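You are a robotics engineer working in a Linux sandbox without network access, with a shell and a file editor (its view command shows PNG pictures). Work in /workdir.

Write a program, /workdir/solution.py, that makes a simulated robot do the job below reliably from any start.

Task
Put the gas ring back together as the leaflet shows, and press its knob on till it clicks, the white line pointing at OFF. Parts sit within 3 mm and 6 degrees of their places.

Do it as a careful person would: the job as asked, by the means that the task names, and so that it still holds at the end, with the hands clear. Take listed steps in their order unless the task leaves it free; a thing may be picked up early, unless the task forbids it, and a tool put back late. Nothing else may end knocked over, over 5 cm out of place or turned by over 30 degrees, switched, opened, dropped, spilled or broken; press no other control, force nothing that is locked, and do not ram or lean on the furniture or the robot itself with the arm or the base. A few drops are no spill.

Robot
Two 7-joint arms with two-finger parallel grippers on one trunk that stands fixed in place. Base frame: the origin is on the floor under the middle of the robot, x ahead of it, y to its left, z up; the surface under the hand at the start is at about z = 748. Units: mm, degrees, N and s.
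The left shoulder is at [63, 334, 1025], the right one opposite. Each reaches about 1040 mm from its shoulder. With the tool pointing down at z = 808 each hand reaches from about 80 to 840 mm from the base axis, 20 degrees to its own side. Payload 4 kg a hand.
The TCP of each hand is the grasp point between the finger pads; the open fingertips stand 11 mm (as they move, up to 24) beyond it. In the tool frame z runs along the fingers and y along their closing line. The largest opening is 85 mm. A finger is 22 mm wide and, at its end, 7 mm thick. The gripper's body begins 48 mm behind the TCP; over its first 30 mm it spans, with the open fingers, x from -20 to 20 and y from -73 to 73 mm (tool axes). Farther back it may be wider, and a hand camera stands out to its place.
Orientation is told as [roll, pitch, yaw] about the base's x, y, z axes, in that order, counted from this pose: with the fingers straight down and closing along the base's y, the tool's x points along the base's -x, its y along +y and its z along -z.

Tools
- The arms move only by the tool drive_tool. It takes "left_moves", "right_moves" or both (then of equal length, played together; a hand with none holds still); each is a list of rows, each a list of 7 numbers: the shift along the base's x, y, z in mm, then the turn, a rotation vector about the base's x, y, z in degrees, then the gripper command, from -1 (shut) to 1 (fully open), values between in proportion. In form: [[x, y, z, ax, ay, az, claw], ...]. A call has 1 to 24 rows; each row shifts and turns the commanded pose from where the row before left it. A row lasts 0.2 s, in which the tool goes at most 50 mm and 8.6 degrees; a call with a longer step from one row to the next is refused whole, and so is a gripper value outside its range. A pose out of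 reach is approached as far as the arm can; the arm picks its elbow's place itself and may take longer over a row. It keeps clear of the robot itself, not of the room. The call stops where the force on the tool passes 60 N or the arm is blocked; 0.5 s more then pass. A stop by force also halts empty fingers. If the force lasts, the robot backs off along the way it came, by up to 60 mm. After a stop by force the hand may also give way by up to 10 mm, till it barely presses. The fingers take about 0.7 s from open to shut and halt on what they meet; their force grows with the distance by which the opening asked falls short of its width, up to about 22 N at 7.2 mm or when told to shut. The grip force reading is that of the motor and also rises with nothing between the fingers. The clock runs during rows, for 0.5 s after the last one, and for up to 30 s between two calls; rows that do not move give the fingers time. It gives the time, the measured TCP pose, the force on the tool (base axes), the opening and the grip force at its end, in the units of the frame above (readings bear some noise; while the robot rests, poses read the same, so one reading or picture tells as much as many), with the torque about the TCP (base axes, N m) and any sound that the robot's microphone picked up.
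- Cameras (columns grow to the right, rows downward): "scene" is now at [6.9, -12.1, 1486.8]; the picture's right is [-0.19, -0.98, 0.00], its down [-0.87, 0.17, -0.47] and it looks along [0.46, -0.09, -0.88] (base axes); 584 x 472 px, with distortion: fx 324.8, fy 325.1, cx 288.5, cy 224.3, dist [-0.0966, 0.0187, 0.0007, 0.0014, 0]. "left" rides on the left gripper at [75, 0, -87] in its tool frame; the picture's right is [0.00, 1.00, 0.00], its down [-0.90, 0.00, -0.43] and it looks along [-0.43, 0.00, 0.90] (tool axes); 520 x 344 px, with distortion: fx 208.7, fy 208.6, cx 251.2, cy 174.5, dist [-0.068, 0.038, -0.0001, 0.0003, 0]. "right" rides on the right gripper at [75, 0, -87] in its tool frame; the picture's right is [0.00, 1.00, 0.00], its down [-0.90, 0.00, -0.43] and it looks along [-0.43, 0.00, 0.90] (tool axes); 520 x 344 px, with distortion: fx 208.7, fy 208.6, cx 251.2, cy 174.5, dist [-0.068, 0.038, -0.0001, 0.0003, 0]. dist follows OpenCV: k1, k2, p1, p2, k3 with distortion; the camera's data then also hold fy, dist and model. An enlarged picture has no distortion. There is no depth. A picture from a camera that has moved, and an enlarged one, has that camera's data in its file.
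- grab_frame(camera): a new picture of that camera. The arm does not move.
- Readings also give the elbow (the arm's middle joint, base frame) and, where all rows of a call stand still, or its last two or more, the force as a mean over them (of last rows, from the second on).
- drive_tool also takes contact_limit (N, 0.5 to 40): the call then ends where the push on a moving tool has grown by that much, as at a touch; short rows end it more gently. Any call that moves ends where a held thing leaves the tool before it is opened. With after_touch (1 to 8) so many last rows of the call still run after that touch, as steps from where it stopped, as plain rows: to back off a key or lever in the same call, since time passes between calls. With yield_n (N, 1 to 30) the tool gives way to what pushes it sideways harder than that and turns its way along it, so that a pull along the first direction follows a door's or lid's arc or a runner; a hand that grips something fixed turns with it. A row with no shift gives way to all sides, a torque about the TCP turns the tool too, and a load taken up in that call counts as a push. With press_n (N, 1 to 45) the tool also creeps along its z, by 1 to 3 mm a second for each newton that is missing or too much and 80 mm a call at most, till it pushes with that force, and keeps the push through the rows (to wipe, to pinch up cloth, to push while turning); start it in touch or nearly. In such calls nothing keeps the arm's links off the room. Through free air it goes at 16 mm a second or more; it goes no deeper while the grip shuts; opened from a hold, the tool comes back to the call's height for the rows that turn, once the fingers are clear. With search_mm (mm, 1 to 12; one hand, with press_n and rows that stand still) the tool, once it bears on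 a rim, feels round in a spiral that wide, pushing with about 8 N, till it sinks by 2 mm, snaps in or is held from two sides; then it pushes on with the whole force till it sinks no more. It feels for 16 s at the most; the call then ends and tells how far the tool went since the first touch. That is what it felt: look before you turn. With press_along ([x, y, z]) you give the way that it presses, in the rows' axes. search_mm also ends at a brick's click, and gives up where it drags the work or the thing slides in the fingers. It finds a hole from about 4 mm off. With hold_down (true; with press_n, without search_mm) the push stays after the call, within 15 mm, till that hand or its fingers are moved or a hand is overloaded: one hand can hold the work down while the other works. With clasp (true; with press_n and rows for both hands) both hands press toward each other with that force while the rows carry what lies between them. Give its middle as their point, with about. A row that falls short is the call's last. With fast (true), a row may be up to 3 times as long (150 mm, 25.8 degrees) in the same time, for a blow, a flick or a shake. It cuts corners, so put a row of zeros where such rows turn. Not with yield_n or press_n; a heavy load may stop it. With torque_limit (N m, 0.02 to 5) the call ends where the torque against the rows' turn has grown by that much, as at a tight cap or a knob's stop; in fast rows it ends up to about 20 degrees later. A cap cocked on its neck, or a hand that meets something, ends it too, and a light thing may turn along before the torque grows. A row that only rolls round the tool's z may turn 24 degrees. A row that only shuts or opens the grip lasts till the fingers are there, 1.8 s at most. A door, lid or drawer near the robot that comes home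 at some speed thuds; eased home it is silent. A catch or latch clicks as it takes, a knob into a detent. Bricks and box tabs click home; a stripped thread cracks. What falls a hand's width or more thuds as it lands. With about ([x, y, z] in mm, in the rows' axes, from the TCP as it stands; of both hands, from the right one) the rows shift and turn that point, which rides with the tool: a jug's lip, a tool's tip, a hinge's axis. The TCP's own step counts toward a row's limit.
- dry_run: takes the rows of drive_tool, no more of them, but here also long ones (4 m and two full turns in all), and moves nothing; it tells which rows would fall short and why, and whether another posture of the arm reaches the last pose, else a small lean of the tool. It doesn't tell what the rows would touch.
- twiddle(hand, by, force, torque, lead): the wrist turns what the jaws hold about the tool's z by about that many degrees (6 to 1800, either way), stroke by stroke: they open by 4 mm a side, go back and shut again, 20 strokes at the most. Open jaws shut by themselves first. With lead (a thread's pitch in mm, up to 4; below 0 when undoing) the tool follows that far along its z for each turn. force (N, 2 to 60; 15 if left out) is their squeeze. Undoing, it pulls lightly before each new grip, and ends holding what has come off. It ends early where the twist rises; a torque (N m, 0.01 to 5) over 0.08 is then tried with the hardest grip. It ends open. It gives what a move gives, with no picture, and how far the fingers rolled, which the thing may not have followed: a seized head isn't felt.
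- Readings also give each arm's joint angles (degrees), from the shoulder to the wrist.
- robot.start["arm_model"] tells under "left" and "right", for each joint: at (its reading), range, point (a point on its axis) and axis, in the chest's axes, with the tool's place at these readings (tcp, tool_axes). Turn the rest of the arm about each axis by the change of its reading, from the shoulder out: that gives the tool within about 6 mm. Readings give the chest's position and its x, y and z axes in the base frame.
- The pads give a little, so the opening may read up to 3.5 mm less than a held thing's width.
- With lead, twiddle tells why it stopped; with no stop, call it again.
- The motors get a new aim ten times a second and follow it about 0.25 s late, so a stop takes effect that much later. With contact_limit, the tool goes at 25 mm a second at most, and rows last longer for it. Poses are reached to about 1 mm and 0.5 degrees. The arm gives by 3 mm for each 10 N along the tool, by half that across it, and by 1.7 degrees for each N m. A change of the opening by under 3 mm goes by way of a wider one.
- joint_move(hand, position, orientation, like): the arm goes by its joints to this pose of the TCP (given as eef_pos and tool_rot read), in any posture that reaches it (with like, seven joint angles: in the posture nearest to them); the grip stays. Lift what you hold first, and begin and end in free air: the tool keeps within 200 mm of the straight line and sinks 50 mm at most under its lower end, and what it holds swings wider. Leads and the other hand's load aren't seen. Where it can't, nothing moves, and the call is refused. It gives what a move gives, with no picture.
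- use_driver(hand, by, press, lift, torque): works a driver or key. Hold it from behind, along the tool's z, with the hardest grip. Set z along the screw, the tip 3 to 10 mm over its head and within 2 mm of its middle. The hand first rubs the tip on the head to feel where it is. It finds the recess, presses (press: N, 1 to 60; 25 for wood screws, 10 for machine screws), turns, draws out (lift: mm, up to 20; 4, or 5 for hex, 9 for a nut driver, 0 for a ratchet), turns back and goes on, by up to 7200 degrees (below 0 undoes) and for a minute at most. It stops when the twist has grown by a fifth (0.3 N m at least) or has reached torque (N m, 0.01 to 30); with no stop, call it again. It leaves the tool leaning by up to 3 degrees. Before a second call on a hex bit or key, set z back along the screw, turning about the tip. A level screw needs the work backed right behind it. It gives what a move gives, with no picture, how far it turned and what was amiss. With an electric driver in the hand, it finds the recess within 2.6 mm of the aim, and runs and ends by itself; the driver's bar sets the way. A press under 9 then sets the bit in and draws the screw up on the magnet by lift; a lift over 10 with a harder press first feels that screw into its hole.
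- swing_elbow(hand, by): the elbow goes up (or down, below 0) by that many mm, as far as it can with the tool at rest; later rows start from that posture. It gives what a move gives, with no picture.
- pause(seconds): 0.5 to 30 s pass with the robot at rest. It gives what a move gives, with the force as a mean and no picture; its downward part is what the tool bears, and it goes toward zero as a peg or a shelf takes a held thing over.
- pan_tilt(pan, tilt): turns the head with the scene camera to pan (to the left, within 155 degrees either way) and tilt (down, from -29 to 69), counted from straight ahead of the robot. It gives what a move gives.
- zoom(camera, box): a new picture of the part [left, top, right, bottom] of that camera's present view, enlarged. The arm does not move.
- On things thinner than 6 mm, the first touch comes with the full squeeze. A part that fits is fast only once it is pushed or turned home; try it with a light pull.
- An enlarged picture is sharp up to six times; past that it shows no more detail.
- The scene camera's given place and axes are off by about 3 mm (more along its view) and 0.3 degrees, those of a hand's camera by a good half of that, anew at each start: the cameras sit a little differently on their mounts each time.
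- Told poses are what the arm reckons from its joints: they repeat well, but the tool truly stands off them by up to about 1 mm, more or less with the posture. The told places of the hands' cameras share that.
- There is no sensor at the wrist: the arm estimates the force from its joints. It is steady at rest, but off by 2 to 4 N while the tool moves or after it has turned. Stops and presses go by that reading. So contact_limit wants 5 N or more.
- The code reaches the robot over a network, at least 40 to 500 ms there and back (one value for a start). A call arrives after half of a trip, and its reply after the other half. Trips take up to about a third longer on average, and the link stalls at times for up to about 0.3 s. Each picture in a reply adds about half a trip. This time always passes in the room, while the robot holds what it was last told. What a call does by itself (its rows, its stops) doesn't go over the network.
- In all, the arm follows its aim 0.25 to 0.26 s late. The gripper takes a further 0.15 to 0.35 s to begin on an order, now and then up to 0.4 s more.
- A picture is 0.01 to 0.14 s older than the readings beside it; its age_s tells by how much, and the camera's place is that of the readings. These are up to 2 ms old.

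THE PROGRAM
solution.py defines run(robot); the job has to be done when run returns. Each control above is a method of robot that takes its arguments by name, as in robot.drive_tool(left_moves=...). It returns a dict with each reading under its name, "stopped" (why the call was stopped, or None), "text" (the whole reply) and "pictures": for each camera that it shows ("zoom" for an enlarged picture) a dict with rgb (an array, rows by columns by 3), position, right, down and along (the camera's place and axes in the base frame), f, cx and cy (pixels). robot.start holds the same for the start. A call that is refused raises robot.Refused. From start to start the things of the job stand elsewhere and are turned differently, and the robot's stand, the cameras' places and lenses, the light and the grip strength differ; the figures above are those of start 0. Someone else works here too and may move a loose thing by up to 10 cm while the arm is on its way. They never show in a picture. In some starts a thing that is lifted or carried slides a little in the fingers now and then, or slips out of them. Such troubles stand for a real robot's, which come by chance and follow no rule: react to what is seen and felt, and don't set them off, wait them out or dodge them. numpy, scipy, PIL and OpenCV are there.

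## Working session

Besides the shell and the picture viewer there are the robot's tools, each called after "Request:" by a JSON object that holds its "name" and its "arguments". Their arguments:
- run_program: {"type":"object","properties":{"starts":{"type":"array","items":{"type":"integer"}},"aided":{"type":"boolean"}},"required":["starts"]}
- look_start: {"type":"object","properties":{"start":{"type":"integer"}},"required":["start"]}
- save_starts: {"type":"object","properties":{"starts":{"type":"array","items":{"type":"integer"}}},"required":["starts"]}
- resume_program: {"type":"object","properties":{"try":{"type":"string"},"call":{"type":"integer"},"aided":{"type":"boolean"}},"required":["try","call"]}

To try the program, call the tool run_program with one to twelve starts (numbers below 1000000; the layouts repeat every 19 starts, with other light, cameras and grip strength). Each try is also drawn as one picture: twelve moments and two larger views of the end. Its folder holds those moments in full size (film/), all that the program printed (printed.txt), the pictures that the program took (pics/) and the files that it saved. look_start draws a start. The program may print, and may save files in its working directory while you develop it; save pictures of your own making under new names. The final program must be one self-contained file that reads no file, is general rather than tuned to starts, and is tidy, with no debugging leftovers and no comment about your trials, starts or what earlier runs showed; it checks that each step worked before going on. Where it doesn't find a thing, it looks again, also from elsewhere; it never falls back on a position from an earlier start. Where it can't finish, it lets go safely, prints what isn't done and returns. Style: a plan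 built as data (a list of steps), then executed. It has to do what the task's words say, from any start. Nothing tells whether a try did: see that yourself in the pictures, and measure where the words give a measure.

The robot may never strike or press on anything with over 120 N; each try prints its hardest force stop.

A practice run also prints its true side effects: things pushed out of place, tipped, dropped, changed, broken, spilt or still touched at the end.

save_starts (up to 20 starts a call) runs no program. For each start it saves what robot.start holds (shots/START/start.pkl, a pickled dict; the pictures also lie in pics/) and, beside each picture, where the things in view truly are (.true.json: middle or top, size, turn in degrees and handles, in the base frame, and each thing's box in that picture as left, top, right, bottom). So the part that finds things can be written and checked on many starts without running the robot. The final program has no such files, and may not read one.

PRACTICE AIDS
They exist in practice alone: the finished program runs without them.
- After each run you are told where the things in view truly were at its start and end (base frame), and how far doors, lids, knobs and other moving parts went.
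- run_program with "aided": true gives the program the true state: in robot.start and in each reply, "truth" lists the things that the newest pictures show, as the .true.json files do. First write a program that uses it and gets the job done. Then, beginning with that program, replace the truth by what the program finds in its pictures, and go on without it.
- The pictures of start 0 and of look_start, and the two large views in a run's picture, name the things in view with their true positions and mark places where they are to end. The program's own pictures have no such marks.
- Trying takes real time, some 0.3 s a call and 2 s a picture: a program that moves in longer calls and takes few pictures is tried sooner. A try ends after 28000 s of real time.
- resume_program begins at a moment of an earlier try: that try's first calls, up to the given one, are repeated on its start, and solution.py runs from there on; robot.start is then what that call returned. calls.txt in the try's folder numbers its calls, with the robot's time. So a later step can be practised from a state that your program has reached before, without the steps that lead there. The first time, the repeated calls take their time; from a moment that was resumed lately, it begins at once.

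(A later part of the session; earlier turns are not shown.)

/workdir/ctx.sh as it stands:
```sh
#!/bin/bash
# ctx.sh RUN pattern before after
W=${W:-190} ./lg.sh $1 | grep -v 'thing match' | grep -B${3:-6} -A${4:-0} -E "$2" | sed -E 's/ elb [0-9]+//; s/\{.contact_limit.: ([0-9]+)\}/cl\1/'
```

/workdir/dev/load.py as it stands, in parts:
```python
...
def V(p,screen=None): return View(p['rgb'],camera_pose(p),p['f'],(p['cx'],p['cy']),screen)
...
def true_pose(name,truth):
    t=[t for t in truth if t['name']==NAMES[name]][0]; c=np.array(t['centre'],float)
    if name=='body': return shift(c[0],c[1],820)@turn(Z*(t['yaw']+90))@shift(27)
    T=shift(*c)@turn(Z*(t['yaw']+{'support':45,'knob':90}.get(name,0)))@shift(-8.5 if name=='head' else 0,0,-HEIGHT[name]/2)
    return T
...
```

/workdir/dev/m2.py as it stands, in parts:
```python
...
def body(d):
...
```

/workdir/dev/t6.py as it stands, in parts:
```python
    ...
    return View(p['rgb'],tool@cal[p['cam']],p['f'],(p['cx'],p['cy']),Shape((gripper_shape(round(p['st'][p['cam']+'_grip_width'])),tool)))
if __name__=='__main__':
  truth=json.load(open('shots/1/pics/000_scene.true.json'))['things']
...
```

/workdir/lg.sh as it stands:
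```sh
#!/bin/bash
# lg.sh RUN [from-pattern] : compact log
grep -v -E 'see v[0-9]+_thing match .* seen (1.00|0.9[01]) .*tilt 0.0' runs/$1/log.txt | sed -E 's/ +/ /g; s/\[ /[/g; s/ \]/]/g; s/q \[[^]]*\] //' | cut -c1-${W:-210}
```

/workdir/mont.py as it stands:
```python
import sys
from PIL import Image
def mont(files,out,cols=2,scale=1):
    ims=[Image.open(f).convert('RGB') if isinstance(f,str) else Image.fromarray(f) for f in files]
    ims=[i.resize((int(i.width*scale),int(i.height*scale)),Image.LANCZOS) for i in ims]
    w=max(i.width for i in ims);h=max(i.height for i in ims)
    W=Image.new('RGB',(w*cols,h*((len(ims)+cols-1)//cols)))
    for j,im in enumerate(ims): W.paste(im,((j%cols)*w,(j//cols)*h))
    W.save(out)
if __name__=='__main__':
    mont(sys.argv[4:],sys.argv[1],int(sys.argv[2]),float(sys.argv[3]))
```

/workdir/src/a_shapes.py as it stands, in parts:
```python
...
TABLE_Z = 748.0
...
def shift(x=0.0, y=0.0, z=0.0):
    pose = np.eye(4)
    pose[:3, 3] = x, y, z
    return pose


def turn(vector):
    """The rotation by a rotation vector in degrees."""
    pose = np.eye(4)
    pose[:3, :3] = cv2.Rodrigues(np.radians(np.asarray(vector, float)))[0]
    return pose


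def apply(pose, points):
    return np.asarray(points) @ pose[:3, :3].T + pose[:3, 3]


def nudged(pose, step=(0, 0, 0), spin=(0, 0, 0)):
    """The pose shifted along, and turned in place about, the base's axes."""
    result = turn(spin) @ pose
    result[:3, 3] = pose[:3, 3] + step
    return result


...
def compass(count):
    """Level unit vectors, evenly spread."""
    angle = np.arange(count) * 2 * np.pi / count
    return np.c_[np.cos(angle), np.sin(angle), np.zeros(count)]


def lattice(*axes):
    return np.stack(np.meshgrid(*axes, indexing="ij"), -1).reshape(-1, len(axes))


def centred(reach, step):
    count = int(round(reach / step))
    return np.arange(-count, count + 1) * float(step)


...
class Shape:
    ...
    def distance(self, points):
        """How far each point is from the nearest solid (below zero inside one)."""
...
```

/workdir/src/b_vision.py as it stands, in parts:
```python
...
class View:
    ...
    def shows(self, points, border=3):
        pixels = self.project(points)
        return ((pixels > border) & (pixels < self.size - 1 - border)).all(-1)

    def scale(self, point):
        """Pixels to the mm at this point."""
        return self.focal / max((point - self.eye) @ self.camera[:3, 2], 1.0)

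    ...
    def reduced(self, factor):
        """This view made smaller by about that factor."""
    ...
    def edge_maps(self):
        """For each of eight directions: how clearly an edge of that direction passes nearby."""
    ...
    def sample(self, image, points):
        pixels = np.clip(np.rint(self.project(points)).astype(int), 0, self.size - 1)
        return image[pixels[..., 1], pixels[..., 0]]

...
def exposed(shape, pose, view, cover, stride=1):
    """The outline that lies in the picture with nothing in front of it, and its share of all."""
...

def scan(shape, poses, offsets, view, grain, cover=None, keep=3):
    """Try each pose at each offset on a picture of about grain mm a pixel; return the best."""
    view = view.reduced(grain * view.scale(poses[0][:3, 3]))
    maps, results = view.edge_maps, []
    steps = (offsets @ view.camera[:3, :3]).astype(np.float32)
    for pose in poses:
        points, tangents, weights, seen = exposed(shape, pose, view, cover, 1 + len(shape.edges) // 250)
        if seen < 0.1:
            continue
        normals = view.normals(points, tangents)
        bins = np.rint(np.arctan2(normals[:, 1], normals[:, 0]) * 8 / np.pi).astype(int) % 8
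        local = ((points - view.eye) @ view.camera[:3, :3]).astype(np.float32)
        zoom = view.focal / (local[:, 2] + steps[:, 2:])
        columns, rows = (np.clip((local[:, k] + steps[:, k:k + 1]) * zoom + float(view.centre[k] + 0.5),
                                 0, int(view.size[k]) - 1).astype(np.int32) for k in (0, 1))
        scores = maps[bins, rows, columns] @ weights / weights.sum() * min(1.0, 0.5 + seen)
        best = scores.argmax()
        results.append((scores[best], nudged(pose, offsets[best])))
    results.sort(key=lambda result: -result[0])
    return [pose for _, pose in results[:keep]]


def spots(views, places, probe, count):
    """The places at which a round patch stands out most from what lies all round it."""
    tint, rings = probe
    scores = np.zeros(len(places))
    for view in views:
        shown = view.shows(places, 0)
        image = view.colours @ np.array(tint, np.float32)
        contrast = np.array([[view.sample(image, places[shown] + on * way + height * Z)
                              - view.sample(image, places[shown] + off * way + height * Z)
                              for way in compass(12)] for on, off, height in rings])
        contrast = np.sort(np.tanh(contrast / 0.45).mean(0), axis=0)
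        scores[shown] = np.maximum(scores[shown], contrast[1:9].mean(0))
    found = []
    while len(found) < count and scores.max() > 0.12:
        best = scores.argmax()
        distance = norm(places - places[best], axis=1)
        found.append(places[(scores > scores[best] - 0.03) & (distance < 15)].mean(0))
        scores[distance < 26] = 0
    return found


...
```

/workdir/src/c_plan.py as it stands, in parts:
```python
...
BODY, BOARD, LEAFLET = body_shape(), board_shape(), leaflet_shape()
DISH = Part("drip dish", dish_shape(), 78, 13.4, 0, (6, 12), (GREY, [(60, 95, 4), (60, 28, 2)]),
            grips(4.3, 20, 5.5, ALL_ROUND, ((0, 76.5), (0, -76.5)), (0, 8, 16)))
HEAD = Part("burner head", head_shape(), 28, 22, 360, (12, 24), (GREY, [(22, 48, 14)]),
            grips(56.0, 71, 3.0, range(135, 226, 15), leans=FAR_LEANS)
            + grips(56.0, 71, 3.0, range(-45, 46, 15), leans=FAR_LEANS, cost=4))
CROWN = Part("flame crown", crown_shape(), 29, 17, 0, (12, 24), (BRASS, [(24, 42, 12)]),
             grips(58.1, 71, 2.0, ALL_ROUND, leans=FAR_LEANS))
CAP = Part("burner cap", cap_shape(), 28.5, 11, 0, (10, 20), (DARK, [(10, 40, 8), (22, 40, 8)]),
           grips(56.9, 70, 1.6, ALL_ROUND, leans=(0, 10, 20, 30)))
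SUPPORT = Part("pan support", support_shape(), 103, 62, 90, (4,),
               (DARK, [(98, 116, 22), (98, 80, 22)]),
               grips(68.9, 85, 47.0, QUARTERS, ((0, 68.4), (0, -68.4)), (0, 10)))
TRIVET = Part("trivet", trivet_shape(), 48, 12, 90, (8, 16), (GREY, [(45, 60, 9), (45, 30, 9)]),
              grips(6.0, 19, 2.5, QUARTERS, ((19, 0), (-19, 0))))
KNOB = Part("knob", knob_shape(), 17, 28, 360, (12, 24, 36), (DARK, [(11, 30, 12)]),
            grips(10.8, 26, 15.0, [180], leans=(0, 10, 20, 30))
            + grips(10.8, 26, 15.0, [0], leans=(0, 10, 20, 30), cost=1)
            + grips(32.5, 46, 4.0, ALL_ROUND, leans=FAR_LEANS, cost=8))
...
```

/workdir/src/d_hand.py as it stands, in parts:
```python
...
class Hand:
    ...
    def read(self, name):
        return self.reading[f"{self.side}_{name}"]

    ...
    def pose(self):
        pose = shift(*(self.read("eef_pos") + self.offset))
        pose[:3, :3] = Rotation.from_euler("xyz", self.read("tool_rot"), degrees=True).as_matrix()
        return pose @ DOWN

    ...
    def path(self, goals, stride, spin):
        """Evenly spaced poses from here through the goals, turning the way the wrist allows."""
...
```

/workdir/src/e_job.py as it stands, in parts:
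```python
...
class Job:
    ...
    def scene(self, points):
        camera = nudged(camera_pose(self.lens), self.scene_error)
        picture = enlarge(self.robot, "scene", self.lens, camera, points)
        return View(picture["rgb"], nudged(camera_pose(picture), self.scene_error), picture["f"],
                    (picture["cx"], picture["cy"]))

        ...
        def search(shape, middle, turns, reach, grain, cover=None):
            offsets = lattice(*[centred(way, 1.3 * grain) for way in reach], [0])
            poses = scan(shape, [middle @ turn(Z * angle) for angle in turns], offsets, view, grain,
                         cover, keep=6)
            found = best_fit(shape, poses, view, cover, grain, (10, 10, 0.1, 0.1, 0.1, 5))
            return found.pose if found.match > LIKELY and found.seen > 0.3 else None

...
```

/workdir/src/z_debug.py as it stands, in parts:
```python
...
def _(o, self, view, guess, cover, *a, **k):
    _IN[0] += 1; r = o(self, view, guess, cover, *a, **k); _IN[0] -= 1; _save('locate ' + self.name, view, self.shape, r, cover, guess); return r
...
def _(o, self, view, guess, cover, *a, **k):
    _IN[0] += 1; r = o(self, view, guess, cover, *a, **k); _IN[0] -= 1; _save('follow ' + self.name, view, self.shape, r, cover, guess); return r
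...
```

View /tmp/m.png

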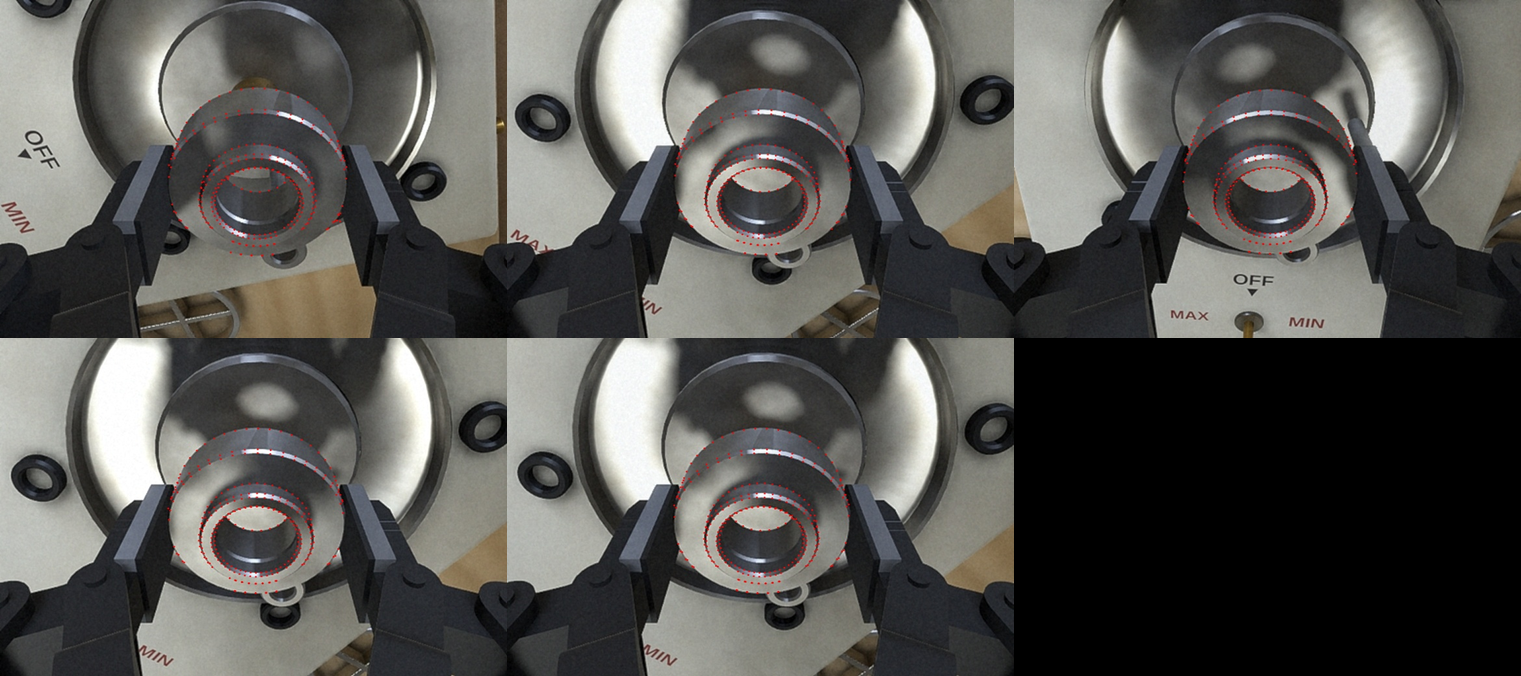

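View /tmp/m2.png

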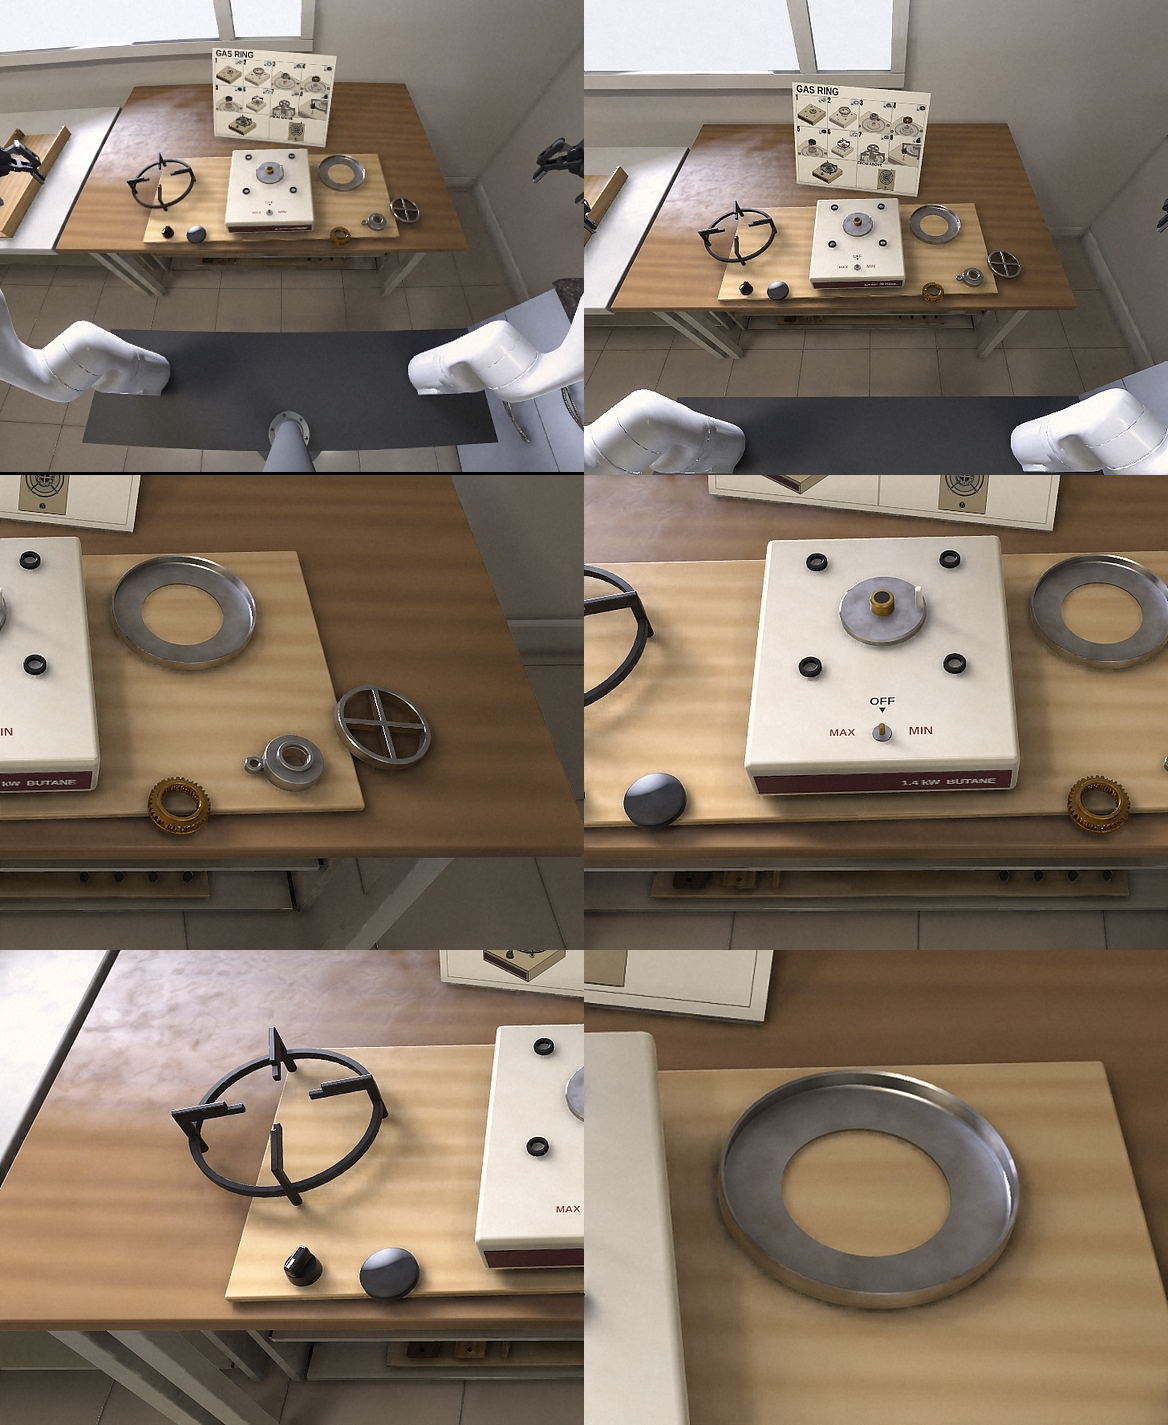

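```bash
cd /workdir && cat runs/010_start*/calls.txt | grep -i -o 'stopped.*' | sed -E 's/[0-9]+(\.[0-9]+)?/N/g' | sort | uniq -c | sort -rn | cut -c1-400 | head; head -c 1500 runs/010_start6/calls.txt; grep -h -o "stopped in row.*" runs/*/printed.txt | sed -E 's/[0-9]+(\.[0-9]+)?/N/g' | sort | uniq -c | sort -rn | cut -c1-500 | head
```

```text
1 5.4 s drive_tool
2 7.7 s drive_tool
3 13.2 s drive_tool
4 15.4 s drive_tool
5 16.8 s pan_tilt
6 16.9 s grab_frame
7 17.2 s zoom
8 19.0 s zoom
9 19.2 s zoom
10 19.5 s zoom
11 19.9 s zoom
12 20.5 s zoom
13 21.2 s zoom
14 21.7 s zoom
15 23.6 s zoom
16 25.6 s zoom
17 26.5 s zoom
18 27.0 s zoom
19 29.0 s zoom
20 29.2 s zoom
21 33.0 s drive_tool
22 33.2 s zoom
23 33.9 s dry_run
24 38.5 s drive_tool
25 38.7 s zoom
26 40.1 s drive_tool
27 42.5 s drive_tool
28 42.7 s zoom
29 44.2 s drive_tool
30 45.5 s drive_tool
31 46.8 s drive_tool
32 50.5 s drive_tool
33 50.6 s zoom
34 51.1 s zoom
35 52.9 s drive_tool
36 53.0 s zoom
37 53.5 s zoom
38 56.5 s drive_tool
39 56.6 s zoom
40 57.0 s zoom
41 58.4 s drive_tool
42 60.1 s drive_tool
43 61.4 s drive_tool
44 61.5 s zoom
45 62.0 s zoom
46 67.3 s drive_tool
47 67.5 s dry_run
48 71.4 s drive_tool
49 71.5 s zoom
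50 74.2 s drive_tool
51 76.7 s drive_tool
52 76.8 s zoom
53 78.0 s drive_tool
54 80.0 s drive_tool
55 81.3 s drive_tool
56 86.7 s drive_tool
57 86.9 s zoom
58 87.3 s zoom
59 89.3 s drive_tool
60 89.5 s zoom
61 89.8 s zoom
62 91.8 s drive_tool
63 92.0 s zoom
64 92.4 s zoom
65 94.4 s drive_tool
66 94.5 s zoom
67 95.0 s zoom
68 96.0 s drive_tool
69 96.1 s zoom
70 96.5 s zoom
71 101.6 s drive_tool
72 101.8 s zoom
73 102.2 s zoom
74 104.2 s drive_tool
75 104.4 s zoom
76 104.8 s zoom
77 107.0 s drive_tool
78 112.4 s drive_tool
79 113.3 s drive_tool
80 117.2 s drive_tool
81 118.8 s drive_tool
82 120.1 s drive_tool
83 121.4 s drive_tool
84 124.9       6 stopped in row N (right hand): the held thing left the tool; the commanded pose is now the measured one
      6 stopped in row N (left hand): the held thing left the tool; the commanded pose is now the measured one
      3 stopped in row N (left hand): the force on the tool changed by as much as was asked; the commanded pose now lies on the row's line, as far along as the tool got
      1 stopped in row N (left hand): the force on the tool passed its limit at N N (the readings are from after the stop); the commanded pose is now the measured one
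```

```bash
cd /workdir && W=200 ./ctx.sh 010_start12 'SETBACK' 14 0 | sed -n 1,60p
```

```text
[200.8] see v075_follow_flame_crown match 0.58 seen 0.92 [411.06 71.7 853.09] yaw 44.7 tilt 2.5 d [0.17 0.12 0.59] [-1.21 -0.5 -0.02]
[200.8] misfit gauge line_up flame crown [0.86 10.82 1.61 0.]
[203.0] l 1 at [405.08 77.59 872.35] err [0.12 0.16 -0.34] [-0.11 -0.29 0.16] F [2.1, -0.2, -3.0] w 57.1 tw -10 
[203.0] see v077_follow_flame_crown match 0.62 seen 0.92 [410.64 72.45 851.36] yaw 45.1 tilt 0.6 d [-0.22 0.11 -0.09] [0.5 0.85 0.01]
[203.0] misfit gauge line_up flame crown [0.25 9.11 0.56 0.]
[206.6] l 7 cl8 at [405.39 76.94 866.08] err [0.49 -0.55 3.67] [-0.07 -0.01 0.13] F [-0.9, 0.0, 2.3] w 57.1 tw -10 stopped in row 7 (left hand): the force on the tool changed
[206.6] see v079_follow_flame_crown match 0.65 seen 0.87 [411.05 71.84 844.99] yaw 45.1 tilt 1.6 d [-0.07 0.13 -0.14] [0.73 -0.42 0.02]
[206.6] misfit gauge lower flame crown [0.6 2.94 1.04 0.]
[209.2] l 3 cl8 at [405.6 77.01 865.27] err [0.57 -0.68 3.13] [-0.23 -0.18 0.08] F [1.4, -0.3, 5.3] w 57.1 tw -11 
[209.2] see v081_follow_flame_crown match 0.63 seen 0.86 [411.39 71.69 844.51] yaw 45.0 tilt 1.5 d [0.06 0.19 0.1] [1.04 -0.14 0.03]
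[209.2] misfit gauge place flame crown [1.05 2.62 0.8 0.]
[211.8] l 3 at [404.74 77.73 873.87] err [-0.4 0.19 -0.28] [0.02 -0.06 0.11] F [0.5, 0.7, -1.1] w 57.1 tw -10 
[211.8] see v083_follow_flame_crown match 0.63 seen 0.92 [410.46 72.4 852.9] yaw 44.9 tilt 0.7 d [-0.09 -0.07 -0.11] [-0.34 0.6 -0.]
[211.8] misfit gauge place flame crown [0.14 10.6 0.71 0.]
[211.8] SETBACK the flame crown does not go onto its seat
--
[294.9] misfit gauge line_up flame crown [1.56 10.7 5.28 0.]
[297.2] l 1 at [407.45 81.53 872.9] err [-0.47 -0.23 -0.32] [-0.04 -0.12 -0.04] F [-1.1, 0.3, -2.0] w 58.0 tw -52 
[297.2] see v113_follow_flame_crown match 0.59 seen 0.97 [409.9 72.59 851.83] yaw 45.0 tilt 1.3 d [-0.28 0.46 -0.22] [-0.12 1.49 -0.02]
[297.2] misfit gauge line_up flame crown [0.86 8.96 1.33 0.]
[299.4] l 1 at [407.69 82.19 872.22] err [-0.19 0.38 -0.03] [-0.22 0.06 -0.11] F [-1.2, -0.2, -2.3] w 58.0 tw -52 
[299.4] see v115_follow_flame_crown match 0.57 seen 0.91 [408.82 77.36 851.72] yaw 45.8 tilt 19.1 d [-1.73 4.58 0.34] [18.42 7.06 0.84]
[299.4] misfit gauge line_up flame crown [5.12 8.56 19.41 0.]
[303.4] l 10 cl8 at [408.04 84.01 863.32] err [0.54 0.21 3.3] [2.69 0.86 -0.03] F [1.0, 0.7, -0.7] w 58.0 tw -64 stopped in row 10 (left hand): the force on the tool changed 
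[303.4] see v117_follow_flame_crown match 0.56 seen 0.95 [411.89 72.13 846.02] yaw 45.0 tilt 3.1 d [0.7 -1.56 0.89] [0.65 -0.3 -0.02]
[303.4] misfit gauge lower flame crown [0.54 3.34 3.13 0.]
[306.5] l 4 cl8 at [407.94 84.12 861.81] err [-0.65 -0.14 3.01] [-2.04 -0.99 0.06] F [-2.2, -0.1, 1.1] w 58.0 tw -68 stopped in row 4 (left hand): the force on the tool chang
[306.5] see v119_follow_flame_crown match 0.56 seen 0.95 [412.68 71.09 845.34] yaw 44.9 tilt 3.6 d [0.94 0.18 -0.08] [3.63 -3.1 0.12]
[306.5] misfit gauge place flame crown [0.84 2.33 4.45 0.]
[309.1] l 3 at [408.21 84.3 873.4] err [0.27 0.67 0.04] [-4.9 -1.38 -0.12] F [-0.9, 0.4, -0.8] w 58.0 tw -67 
[309.1] SETBACK the left hand did not get there: out of reach
--
[504.9] dry run right [247.18 403.67 798.82] (np.float64(-147.90170359885312), array([15.78, -25.53, 0.])) right hand would fall short: row 3, 4, 5, 6, 7 (row 3: the arm would meet the other arm; shor
[504.9] MOVE knob left gripcost 1.7 w 10.8 pick [261.75 412.8 800.78] -148 [-5. 8.] strain 2.6 crowd 0.0 place 0 [-0. -10.] strain 2.7 crowd 1.2 cpu 0.2
[510.1] l 11 at [269.61 418.03 859.16] err [-0.85 -0.46 -0.72] [-0.26 0.21 0.3] F [1.6, -0.4, 2.5] w 26.0 tw 8 
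[510.1] see v177_locate_knob match 0.83 seen 1.00 [255.88 409.96 759.01] yaw -147.1 tilt 0.2 d [-2.19 -0.38 -1.06] [0.02 0.19 0.84]
[513.5] l 2 at [264.32 415.53 833.99] err [-0.49 -0.31 -0.17] [0.24 0.12 -0.12] F [0.8, -1.2, 0.5] w 26.0 tw 9 
[516.1] l 9 cl10 at [259.02 411.63 799.49] err [-0.64 -0.83 -0.22] [-0.25 0.16 -0.15] F [-1.4, 0.1, 1.5] w 26.0 tw 9 
[516.1] see v178_follow_knob match 0.88 seen 0.78 [256.02 409.8 759.18] yaw -147.1 tilt 0.1 d [0.14 -0.16 0.17] [0.06 -0.09 0.04]
[518.2] l 1 at [259.43 412.46 800.03] err [-0.1 0.16 0.36] [-0.15 0.04 -0.12] F [-1.7, -0.3, 2.8] w 10.7 tw 8 
[519.6] l 3 at [259.33 412.56 819.73] err [-0.18 0.23 -0.01] [-0.12 0.03 -0.09] F [-0.3, 0.2, 0.2] w 10.7 tw 8 
[528.3] l 35 at [259.33 72.76 908.83] err [-0.44 0.76 0.36] [0.09 -0.09 0.3] F [-0.9, -1.1, 4.4] w 10.7 tw -118 
[528.3] see v179_follow_knob match 0.88 seen 0.33 [262.85 73.17 868.87] yaw 0.9 tilt 0.6 d [-0.35 0.33 0.4] [0.35 -0.42 0.65]
[528.3] misfit gauge place knob [2.28 47.26 0.48 0.84]
[531.0] l 3 at [259.91 73.97 880.19] err [-1.4 1.59 -0.15] [-0.26 0.15 -0.17] F [-2.2, -0.6, 3.8] w 10.7 tw -120 
[531.0] see v181_follow_knob match 0.83 seen 0.34 [263.55 73.41 840.88] yaw 0.7 tilt 0.4 d [0.07 -0.4 0.42] [0.1 0.29 0.86]
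[531.0] SETBACK the gas ring is not where it was
--
[552.7] dry run right [245.76 403.47 799.05] (np.float64(-147.39352471910655), array([16.03, -25.35, -0.])) right hand would fall short: row 3, 4, 5, 6, 7 (row 3: the arm would meet the other arm; sho
[552.7] MOVE knob left gripcost 1.7 w 10.8 pick [260.25 412.73 801.01] -147 [-6. 8.] strain 2.7 crowd 0.0 place 0 [-0. -10.] strain 2.8 crowd 1.2 cpu 0.2
[565.0] l 11 at [267.73 418.5 859.48] err [-1.22 0.02 -0.62] [0.18 -0.01 -0.07] F [1.2, -1.5, -1.5] w 25.6 tw 8 
[565.0] see v188_locate_knob match 0.85 seen 1.00 [254.45 410.02 758.81] yaw -147.4 tilt 0.3 d [-2.11 -0.23 -1.48] [0.23 0.31 0.02]
[568.7] l 2 at [262.98 415.07 833.31] err [-0.64 -0.49 -0.65] [-0.15 -0.15 -0.09] F [1.6, 0.3, -0.3] w 25.6 tw 8 
[571.4] l 9 cl10 at [257.38 412.37 799.51] err [-0.98 0.03 -0.] [-0.15 -0.15 -0.09] F [1.7, -1.3, -1.7] w 25.6 tw 8 
[571.4] see v189_follow_knob match 0.87 seen 0.77 [254.35 409.89 759.] yaw -146.9 tilt 0.1 d [-0.1 -0.13 0.19] [-0.22 -0.2 0.56]
[573.6] l 1 at [257.49 412.54 799.65] err [-0.67 0.19 0.13] [-0.07 -0.2 -0.07] F [1.6, -1.0, -1.6] w 11.1 tw 8 
[575.1] l 3 at [257.79 412.74 819.95] err [-0.24 0.35 0.4] [-0.05 -0.16 0.04] F [2.8, -1.2, -0.2] w 11.1 tw 8 
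[583.8] l 35 at [260.59 73.14 909.25] err [1.13 1.06 -0.16] [-0.28 0.13 0.02] F [-2.8, -1.8, 3.3] w 10.7 tw -120 
[583.8] see v190_follow_knob match 0.89 seen 0.32 [263.85 72.95 869.25] yaw -2.4 tilt 0.2 d [-0.45 -0.41 0.47] [0.09 -0.14 -1.95]
[583.8] misfit gauge place knob [1.4 47.64 0.37 2.44]
```

```bash
cd /workdir && cat > dev/stats.py <<'E'
import re,sys,glob,numpy as np
np.set_printoptions(precision=1,suppress=True,linewidth=200)
SEAT={'drip dish':0,'burner head':8.2,'flame crown':23.7,'burner cap':35.7,'pan support':0,'trivet':54.3,'knob':2}
num=lambda s:[float(x) for x in re.findall(r'-?\d+\.?\d*(?:e-?\d+)?',s)]
R={}
for f in sorted(glob.glob(f'/workdir/runs/{sys.argv[1]}_start*/log.txt')):
    s=f.split('start')[1].split('/')[0]
    for l in open(f):
        m=re.search(r'see v\d+_(\w+) match (\S+) seen (\S+) \[(.*?)\]',l)
        if m:
            if m[1]=='thing': body=num(m[4]); bs=float(m[3]),float(m[2])
            else: part=num(m[4]); pm=float(m[2])
        m=re.search(r'\] ([lr]) \d+ ',l)
        if m: side=m[1]
        m=re.search(r'misfit check \w+ ([a-z ]+) \[(.*)\]',l)
        if m: R.setdefault(m[1],[]).append(f"{s:>3}{side} part {part[2]-821-SEAT[m[1]]:5.1f} m{pm:.2f} body {body[2]-821:5.1f} seen {bs[0]:.2f} m{bs[1]:.2f} {np.array(num(m[2]))}")
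for k,v in R.items():
    print(k)
    for x in v: print('  ',x)
E
python dev/stats.py 010
```

```text
drip dish
     0r part  -0.3 m0.69 body   1.5 seen 0.64 m0.71 [ 0.7 -1.7  0.2  0. ]
    10r part   0.3 m0.66 body   1.9 seen 0.77 m0.68 [ 0.4 -1.6  0.4  0. ]
    11r part   0.2 m0.55 body   1.8 seen 0.67 m0.64 [ 0.4 -1.6  0.8  0. ]
    12r part   0.3 m0.66 body   2.4 seen 0.88 m0.72 [ 1.4 -2.1  0.3  0. ]
    13l part  -2.2 m0.68 body  -0.2 seen 0.84 m0.66 [ 0.4 -2.   0.3  0. ]
     3r part   0.5 m0.66 body   2.1 seen 0.81 m0.65 [ 0.7 -1.6  0.6  0. ]
     4r part  -0.1 m0.70 body   1.9 seen 0.80 m0.67 [ 0.8 -2.   0.2  0. ]
     5r part  -0.3 m0.64 body   1.6 seen 0.70 m0.70 [ 1.  -1.9  0.6  0. ]
     6l part  -1.9 m0.66 body  -0.2 seen 0.86 m0.69 [ 0.8 -1.7  0.4  0. ]
     7r part  -0.0 m0.57 body   2.4 seen 0.83 m0.71 [ 0.2 -2.4  0.1  0. ]
     8r part   0.4 m0.64 body   1.9 seen 0.85 m0.73 [ 0.4 -1.6  0.5  0. ]
     9r part   0.1 m0.64 body   1.9 seen 0.84 m0.70 [ 0.6 -1.8  0.3  0. ]
burner head
     0r part   1.2 m0.68 body   1.2 seen 0.74 m0.60 [0.4 0.  0.2 0.1]
    10r part   1.5 m0.65 body   1.2 seen 0.78 m0.58 [0.9 0.3 0.2 0.2]
    11r part   1.4 m0.49 body   1.0 seen 0.73 m0.55 [0.6 0.4 0.8 0.3]
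    12l part  -0.4 m0.67 body  -0.5 seen 0.84 m0.58 [0.5 0.1 0.4 0.4]
    13r part   1.2 m0.50 body   0.9 seen 0.82 m0.56 [0.9 0.3 0.6 0.3]
     3r part   1.4 m0.57 body   0.8 seen 0.76 m0.60 [0.8 0.6 0.7 0.3]
     4r part   1.6 m0.54 body   1.5 seen 0.83 m0.56 [0.5 0.1 0.5 0.4]
     5l part  -0.8 m0.67 body  -0.7 seen 0.77 m0.61 [ 0.3 -0.1  0.9  0.2]
     6r part   1.2 m0.54 body   0.7 seen 0.72 m0.66 [0.6 0.5 0.9 0.2]
     7r part   1.8 m0.58 body   0.3 seen 0.78 m0.53 [0.4 1.5 0.7 0.3]
     8r part   1.1 m0.62 body   0.7 seen 0.74 m0.65 [0.4 0.5 0.8 0.1]
     9r part   1.6 m0.72 body   1.0 seen 0.71 m0.65 [0.1 0.6 0.7 0. ]
flame crown
     0r part   1.4 m0.64 body   1.4 seen 0.67 m0.57 [1.3 0.1 0.1 0. ]
    10r part   1.3 m0.73 body   1.0 seen 0.70 m0.60 [0.2 0.3 0.3 0. ]
    11r part   1.1 m0.60 body   1.1 seen 0.68 m0.50 [ 1.2 -0.1  0.1  0. ]
    12l part  -0.5 m0.59 body  -2.1 seen 0.78 m0.62 [0.9 1.6 2.6 0. ]
    13l part  -1.0 m0.61 body  -1.5 seen 0.74 m0.54 [0.4 0.5 0.8 0. ]
     3r part   1.1 m0.65 body   0.9 seen 0.68 m0.57 [0.2 0.2 0.4 0. ]
     4r part   1.6 m0.66 body   1.4 seen 0.77 m0.56 [0.7 0.2 0.1 0. ]
     5r part   1.0 m0.75 body   0.5 seen 0.69 m0.59 [0.5 0.5 0.4 0. ]
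     6r part   1.5 m0.63 body   0.6 seen 0.80 m0.59 [0.9 1.  1.3 0. ]
     7r part   1.5 m0.66 body   0.6 seen 0.72 m0.60 [0.1 0.9 1.1 0. ]
     8r part   1.3 m0.66 body   0.3 seen 0.74 m0.64 [0.7 1.  0.4 0. ]
     9l part  -0.6 m0.69 body  -1.2 seen 0.72 m0.55 [0.5 0.6 0.5 0. ]
burner cap
     0r part   1.4 m0.84 body   1.2 seen 0.54 m0.61 [0.  0.1 0.5 0. ]
    10l part  -0.5 m0.77 body  -1.1 seen 0.56 m0.58 [0.6 0.6 0.4 0. ]
    11l part  -0.4 m0.79 body  -1.2 seen 0.63 m0.62 [0.6 0.8 1.1 0. ]
    12r part   1.8 m0.87 body   0.8 seen 0.52 m0.62 [0.8 1.1 1.1 0. ]
    13l part  -1.0 m0.67 body  -0.8 seen 0.56 m0.49 [ 0.7 -0.2  1.7  0. ]
     3l part  -1.0 m0.82 body  -0.5 seen 0.55 m0.52 [ 0.1 -0.4  1.1  0. ]
     4l part  -0.8 m0.79 body  -0.9 seen 0.57 m0.57 [0.8 0.1 1.  0. ]
     5l part  -1.0 m0.75 body  -1.5 seen 0.57 m0.56 [1.  0.5 1.3 0. ]
     6l part  -0.2 m0.75 body  -0.3 seen 0.54 m0.54 [0.7 0.1 0.  0. ]
     7l part  -1.1 m0.78 body  -1.1 seen 0.53 m0.56 [0.7 0.1 1.5 0. ]
     8l part   0.4 m0.79 body   0.0 seen 0.55 m0.61 [0.3 0.4 0.5 0. ]
     9l part   0.0 m0.78 body  -0.2 seen 0.55 m0.56 [0.4 0.2 0.7 0. ]
pan support
     0l part  -1.4 m0.67 body  -1.2 seen 0.75 m0.53 [ 0.1 -0.2  0.4  0.1]
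    10l part  -1.4 m0.73 body  -1.6 seen 0.72 m0.58 [0.3 0.2 0.3 0.1]
    11l part  -1.1 m0.71 body  -1.0 seen 0.75 m0.59 [ 1.1 -0.   1.2  0.1]
    12l part  -1.1 m0.68 body  -1.6 seen 0.71 m0.55 [1.4 0.6 0.8 0. ]
    13l part  -1.3 m0.61 body  -1.4 seen 0.73 m0.49 [0.4 0.1 0.1 0. ]
     3l part  -1.1 m0.63 body  -1.3 seen 0.71 m0.49 [0.8 0.2 0.6 0.4]
     4l part  -1.3 m0.64 body  -0.9 seen 0.73 m0.52 [ 0.7 -0.4  0.5  0.1]
     5l part  -1.5 m0.71 body  -1.5 seen 0.72 m0.59 [0.8 0.1 0.6 0.2]
     6l part  -1.1 m0.68 body  -1.2 seen 0.75 m0.56 [0.9 0.2 0.8 0.2]
     7l part  -1.2 m0.68 body  -1.9 seen 0.71 m0.52 [1.4 0.7 0.4 0.1]
     8l part  -0.3 m0.70 body  -0.8 seen 0.73 m0.58 [0.7 0.6 0.4 0. ]
     9l part  -0.6 m0.72 body  -1.1 seen 0.73 m0.54 [0.7 0.5 0.3 0.2]
trivet
     0r part   0.9 m0.62 body   0.6 seen 0.66 m0.59 [0.3 0.3 0.2 0.1]
    10r part   0.5 m0.66 body   0.8 seen 0.75 m0.57 [ 0.6 -0.3  0.2  0.4]
    11r part   1.2 m0.60 body   1.0 seen 0.77 m0.53 [1.  0.2 0.8 0.3]
    12l part  -0.6 m0.62 body  -1.1 seen 0.75 m0.56 [0.4 0.5 0.4 0.2]
    13l part  -1.4 m0.59 body  -0.8 seen 0.74 m0.50 [ 0.2 -0.6  1.2  0.4]
     3l part  -0.4 m0.57 body  -1.1 seen 0.74 m0.51 [0.5 0.7 0.7 0.5]
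     4r part   1.2 m0.63 body   0.7 seen 0.74 m0.56 [0.9 0.5 0.3 0.3]
     5l part  -1.1 m0.66 body  -1.1 seen 0.75 m0.60 [ 0.8 -0.1  0.4  0.2]
     6l part  -0.9 m0.68 body  -0.8 seen 0.76 m0.58 [ 0.9 -0.1  0.2  0.3]
     7r part   1.4 m0.61 body   1.1 seen 0.57 m0.52 [0.8 0.3 0.5 0.2]
     8l part  -0.2 m0.68 body  -0.2 seen 0.74 m0.59 [0.4 0.  0.6 0.1]
knob
     0r part   1.3 m0.80 body   1.4 seen 0.29 m0.65 [0.3 0.8 0.4 0.1]
    10l part  -0.8 m0.80 body  -1.7 seen 0.28 m0.68 [0.3 0.8 0.5 0.2]
    11l part  -0.7 m0.82 body  -1.4 seen 0.29 m0.71 [0.2 1.  0.3 0.4]
    12l part  -0.7 m0.85 body  -0.7 seen 0.33 m0.62 [0.1 1.  0.8 0.2]
    13l part  -0.9 m0.72 body  -1.3 seen 0.28 m0.62 [0.4 0.5 0.4 0. ]
     3l part  -0.8 m0.76 body  -0.2 seen 0.50 m0.55 [0.4 0.7 0.8 0.4]
     4l part  -0.4 m0.77 body  -1.1 seen 0.28 m0.60 [0.3 0.6 0.4 0.6]
     5l part  -0.9 m0.80 body  -1.5 seen 0.30 m0.63 [0.5 0.7 0.2 0.1]
     6l part  -0.5 m0.78 body  -0.5 seen 0.27 m0.67 [0.2 0.7 0.3 0.1]
     7l part  -0.5 m0.80 body  -0.6 seen 0.30 m0.62 [0.1 1.  0.5 0.6]
     8l part   0.0 m0.79 body  -0.6 seen 0.33 m0.62 [0.5 0.8 0.2 0.8]
```

```bash
cd /workdir && cat runs/010_start9/pics/010_zoom.json; echo; ls shots/9 shots/9/pics; python - <<'E'
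import json
t=json.load(open('/workdir/shots/9/pics/000_scene.true.json'))
print(t if isinstance(t,list) else t.keys())
E
for s in 0 3 4 5 6 7 8 9 10 11 12 13; do ls runs/010_start$s/pics/*scene.png | head -3 | tr '\n' ' '; echo; done; cat dev/t13.py | head -40
```

```text
{"position": [12.9, -0.0, 1491.7], "right": [-0.0007, -1.0, 0.0], "down": [-0.8479, 0.0006, -0.5301], "along": [0.5301, -0.0004, -0.8479], "f": 886.9, "cx": 20.2, "cy": 295.1, "age_s": 0.027}
shots/9:
pics
start.pkl

shots/9/pics:
000_left.json
000_left.png
000_left.true.json
000_right.json
000_right.png
000_right.true.json
000_scene.json
000_scene.png
000_scene.true.json
dict_keys(['time_s', 'things'])
runs/010_start0/pics/000_scene.png runs/010_start0/pics/007_scene.png runs/010_start0/pics/036_scene.png 
runs/010_start3/pics/000_scene.png runs/010_start3/pics/008_scene.png runs/010_start3/pics/045_scene.png 
runs/010_start4/pics/000_scene.png runs/010_start4/pics/007_scene.png 
runs/010_start5/pics/000_scene.png runs/010_start5/pics/008_scene.png runs/010_start5/pics/117_scene.png 
runs/010_start6/pics/000_scene.png runs/010_start6/pics/008_scene.png runs/010_start6/pics/104_scene.png 
runs/010_start7/pics/000_scene.png runs/010_start7/pics/008_scene.png 
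runs/010_start8/pics/000_scene.png runs/010_start8/pics/008_scene.png runs/010_start8/pics/112_scene.png 
runs/010_start9/pics/000_scene.png runs/010_start9/pics/008_scene.png runs/010_start9/pics/190_scene.png 
runs/010_start10/pics/000_scene.png runs/010_start10/pics/008_scene.png 
runs/010_start11/pics/000_scene.png runs/010_start11/pics/008_scene.png runs/010_start11/pics/040_scene.png 
runs/010_start12/pics/000_scene.png runs/010_start12/pics/008_scene.png runs/010_start12/pics/197_scene.png 
runs/010_start13/pics/000_scene.png runs/010_start13/pics/008_scene.png runs/010_start13/pics/140_scene.png 
exec(open('/workdir/dev/load.py').read())
def tool(st,h):
    T=shift(*st[h+'_eef_pos']);T[:3,:3]=Rotation.from_euler('xyz',st[h+'_tool_rot'],degrees=True).as_matrix()@np.diag([-1,1,-1]);return T
for p in LOG('005')[:28]:
    h=p['cam']; st=p['st']
    if h=='right': print(p['tag'],*difference(camera_pose(p)@inv(MOUNT),tool(st,h)),st[h+'_joint angles'],st[h+'_elbow'],st[h+'_eef_pos'],st[h+'_tool_rot'],[v for k,v in st.items() if 'allow' in k])
print(p['position'],p['right'])
for s in range(8):
    st=pickle.load(open(f'shots/{s}/start.pkl','rb'))
    print(s,[(*difference(camera_pose(st['pictures'][h])@inv(MOUNT),tool(st,h)),st[h+'_eef_pos']) for h in('left','right')])
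print([k for k in st])
```

```bash
cd /workdir && python - <<'E'
import re
p='src/b_vision.py'; s=open(p).read()
old=s[s.index('def scan('):s.index('def spots(')]
new='''def agreement(shape, pose, offsets, view, grain, cover=None):
    """For each offset of the pose: how well its edges show at about grain mm a pixel."""
    view = view.reduced(grain * view.scale(pose[:3, 3]))
    stride = 1 + len(shape.edges) // 250
    points, tangents, weights, seen = exposed(shape, pose, view, cover, stride)
    if seen < 0.1:
        return np.zeros(len(offsets))
    normals = view.normals(points, tangents)
    bins = np.rint(np.arctan2(normals[:, 1], normals[:, 0]) * 8 / np.pi).astype(int) % 8
    steps = (offsets @ view.camera[:3, :3]).astype(np.float32)
    local = ((points - view.eye) @ view.camera[:3, :3]).astype(np.float32)
    zoom = view.focal / (local[:, 2] + steps[:, 2:])
    columns, rows = (np.clip((local[:, k] + steps[:, k:k + 1]) * zoom + float(view.centre[k] + 0.5),
                             0, int(view.size[k]) - 1).astype(np.int32) for k in (0, 1))
    full = shape.edges[::stride, 10].sum()
    return view.edge_maps[bins, rows, columns] @ weights / np.sqrt(weights.sum() * full)


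def scan(shape, poses, offsets, view, grain, cover=None, keep=3):
    """Try each pose at each offset and return the best."""
    scores = [agreement(shape, pose, offsets, view, grain, cover) for pose in poses]
    order = sorted(range(len(poses)), key=lambda k: -scores[k].max())[:keep]
    return [nudged(poses[k], offsets[scores[k].argmax()]) for k in order if scores[k].any()]


'''
s=s.replace(old,new); open(p,'w').write(s)
E
cat > dev/t14.py <<'E'
exec(open('/workdir/dev/load.py').read())
exec(open('/workdir/src/c_plan.py').read())
from PIL import Image
PN=dict(dish=DISH,head=HEAD,crown=CROWN,cap=CAP,support=SUPPORT,trivet=TRIVET,knob=KNOB)
def tiles(run):
    f=sorted(glob.glob(f'/workdir/runs/{run}/pics/*scene.png'))[1]; n=int(os.path.basename(f)[:3])
    out=[]
    for k in range(n+2,n+5):
        b=f'/workdir/runs/{run}/pics/{k:03d}_zoom'; j=json.load(open(b+'.json')); j['rgb']=np.array(Image.open(b+'.png').convert('RGB')); out.append(V(j))
    return out
def colour(views,places,probe):
    tint, rings = probe
    scores = np.zeros(len(places))
    for view in views:
        shown = view.shows(places, 0)
        image = view.colours @ np.array(tint, np.float32)
        contrast = np.array([[view.sample(image, places[shown] + on * way + height * Z)
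                              - view.sample(image, places[shown] + off * way + height * Z)
                              for way in compass(12)] for on, off, height in rings])
        contrast = np.sort(np.tanh(contrast / 0.45).mean(0), axis=0)
        scores[shown] = np.maximum(scores[shown], contrast[1:9].mean(0))
    return scores
def edges(views,places,part,grain):
    scores=np.zeros(len(places))
    for view in views:
        shown=view.shows(places,0); mid=places[shown].mean(0)
        for a in np.arange(0,part.period if part.period==90 else 1,15):
            scores[shown]=np.maximum(scores[shown],agreement(part.shape,shift(*mid)@turn(Z*a),places[shown]-mid,view,grain))
    return scores
def rank(scores,places,true,others):
    scores=scores.copy()
    for o,r in others: scores[norm(places[:,:2]-o[:2],axis=1)<r]=0
    for k in range(30):
        b=scores.argmax()
        if norm(places[b,:2]-true[:2])<16: return k
        scores[norm(places-places[b],axis=1)<26]=0
    return 99
if __name__=='__main__':
  R={}
  for s in (0,3,4,5,6,7,8,9,10,11,12,13):
    T=tiles(f'010_start{s}'); truth=json.load(open(f'/workdir/shots/{s}/pics/000_scene.true.json'))['things']
    body=true_pose('body',truth); x,y,_=apply(body,(-35,0,0))
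    places=lattice(x+centred(260,4),y+centred(560,4),[TABLE_Z+9])
    on=BODY.distance(apply(inv(body),places+30*Z))<0; places=places[~on]
    others=[]
    for n in ('dish','support','crown','head','trivet','cap','knob'):
        try: t=true_pose(n,truth)[:3,3]
        except IndexError: continue
        part=PN[n]; t0=time.time(); c=colour(T,places,part.probe); t1=time.time(); e=edges(T,places,part,3.0); t2=time.time(); e4=edges(T,places,part,4.2)
        R.setdefault(n,[]).append([rank(z,places,t,others) for z in (c,e,e4,c+3*e,c+3*e4,c+6*e)]); others.append((t,part.radius*0.9))
        if s==0: print(n,t1-t0,t2-t1,c.max(),e.max())
  for n,v in R.items(): print(n); print(np.array(v).T)
E
python dev/t14.py
```

```text
dish 0.13152790069580078 0.12702226638793945 0.7956355810165405 0.4103292466046067
support 0.11914372444152832 0.5058948993682861 0.8938393592834473 0.4143248543295384
crown 0.06659698486328125 0.0771033763885498 0.7848403453826904 0.3147154450731251
head 0.06488299369812012 0.08356022834777832 0.8911998867988586 0.25174105566179383
trivet 0.12848305702209473 0.47048473358154297 0.5976155996322632 0.3635084896375726
cap 0.12750864028930664 0.08865237236022949 0.8663459420204163 0.44114423586593415
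knob 0.06450915336608887 0.08983755111694336 0.987969160079956 0.2644626128880436
dish
[[99  0  0  0  0  0  0  0  0  0  0  0]
 [ 0  0  0  0  0  0  0  0  0  0  0  0]
 [ 0  0  0  0  0  0  0  0  0  0  0  0]
 [ 0  0  0  0  0  0  0  0  0  0  0  0]
 [ 0  0  0  0  0  0  0  0  0  0  0  0]
 [ 0  0  0  0  0  0  0  0  0  0  0  0]]
support
[[ 0  0  0  0 99  0  0  0  0  0  0  0]
 [ 0  0  2  0  1  0  0  0  0  0  0  0]
 [ 0  0  2  0  1  0  0  0  0  0  0  0]
 [ 0  0  0  0  6  0  0  0  0  0  0  0]
 [ 0  0  0  0  4  0  0  0  0  0  0  0]
 [ 0  0  0  0  3  0  0  0  0  0  0  0]]
crown
[[ 0  0 99  0  0  0  0  0  0  0  0  0]
 [ 0  0  0  0  0  2  0  0  4  0  0  0]
 [ 2  1  1  0  3 10  0  0  4  0  3  0]
 [ 0  0  0  0  0  0  0  0  0  0  0  0]
 [ 0  0 99  0  0  0  0  0  0  0  0  0]
 [ 0  0  0  0  0  0  0  0  0  0  0  0]]
head
[[ 1  1  1  1  1 99  1  1  1  1  1  1]
 [ 4  0  0  0  0  2  1  0  0  1  0  0]
 [10  4  2  1  0  2  1  1  0  1  0  0]
 [ 1  0  0  1  0  1  0  0  0  0  0  1]
 [ 1  1  0  1  0  1  0  0  1  0  0  1]
 [ 0  0  0  1  0  1  0  0  0  0  0  1]]
trivet
[[ 0  0  0  0  0  0  0 18  0  0  0  0]
 [ 0  0  0  0  0  0  0  0  0  0  0  0]
 [ 0  0  0  0  0  0  0  0  0  0  0  0]
 [ 0  0  0  0  0  0  0  0  0  0  0  0]
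 [ 0  0  0  0  0  0  0  0  0  0  0  0]
 [ 0  0  0  0  0  0  0  0  0  0  0  0]]
cap
[[ 0  0  0  0 99  0  0  0  0  0  0  0]
 [ 0  0  0  0  0  0  0  0  0  0  0  0]
 [ 0  0  0  0 99  0  0  0  0  0  0  0]
 [ 0  0  0  0 99  0  0  0  0  0  0  0]
 [ 0  0  0  0 99  0  0  0  0  0  0  0]
 [ 0  0  0  0  0  0  0  0  0  0  0  0]]
knob
[[ 0  0  0  0 99 99  1  0  0  0  0  0]
 [ 0  0  0  0 99  0  0  0  0  0  0  1]
 [ 6  0  0  0 99  9 99  0  0  0  0  2]
 [ 0  0  0  0 99  0  0  0  0  0  0  1]
 [ 1  0  0  0 99  1  0  0  0  0  0  1]
 [ 0  0  0  0 99  0  0  0  0  0  0  1]]
```

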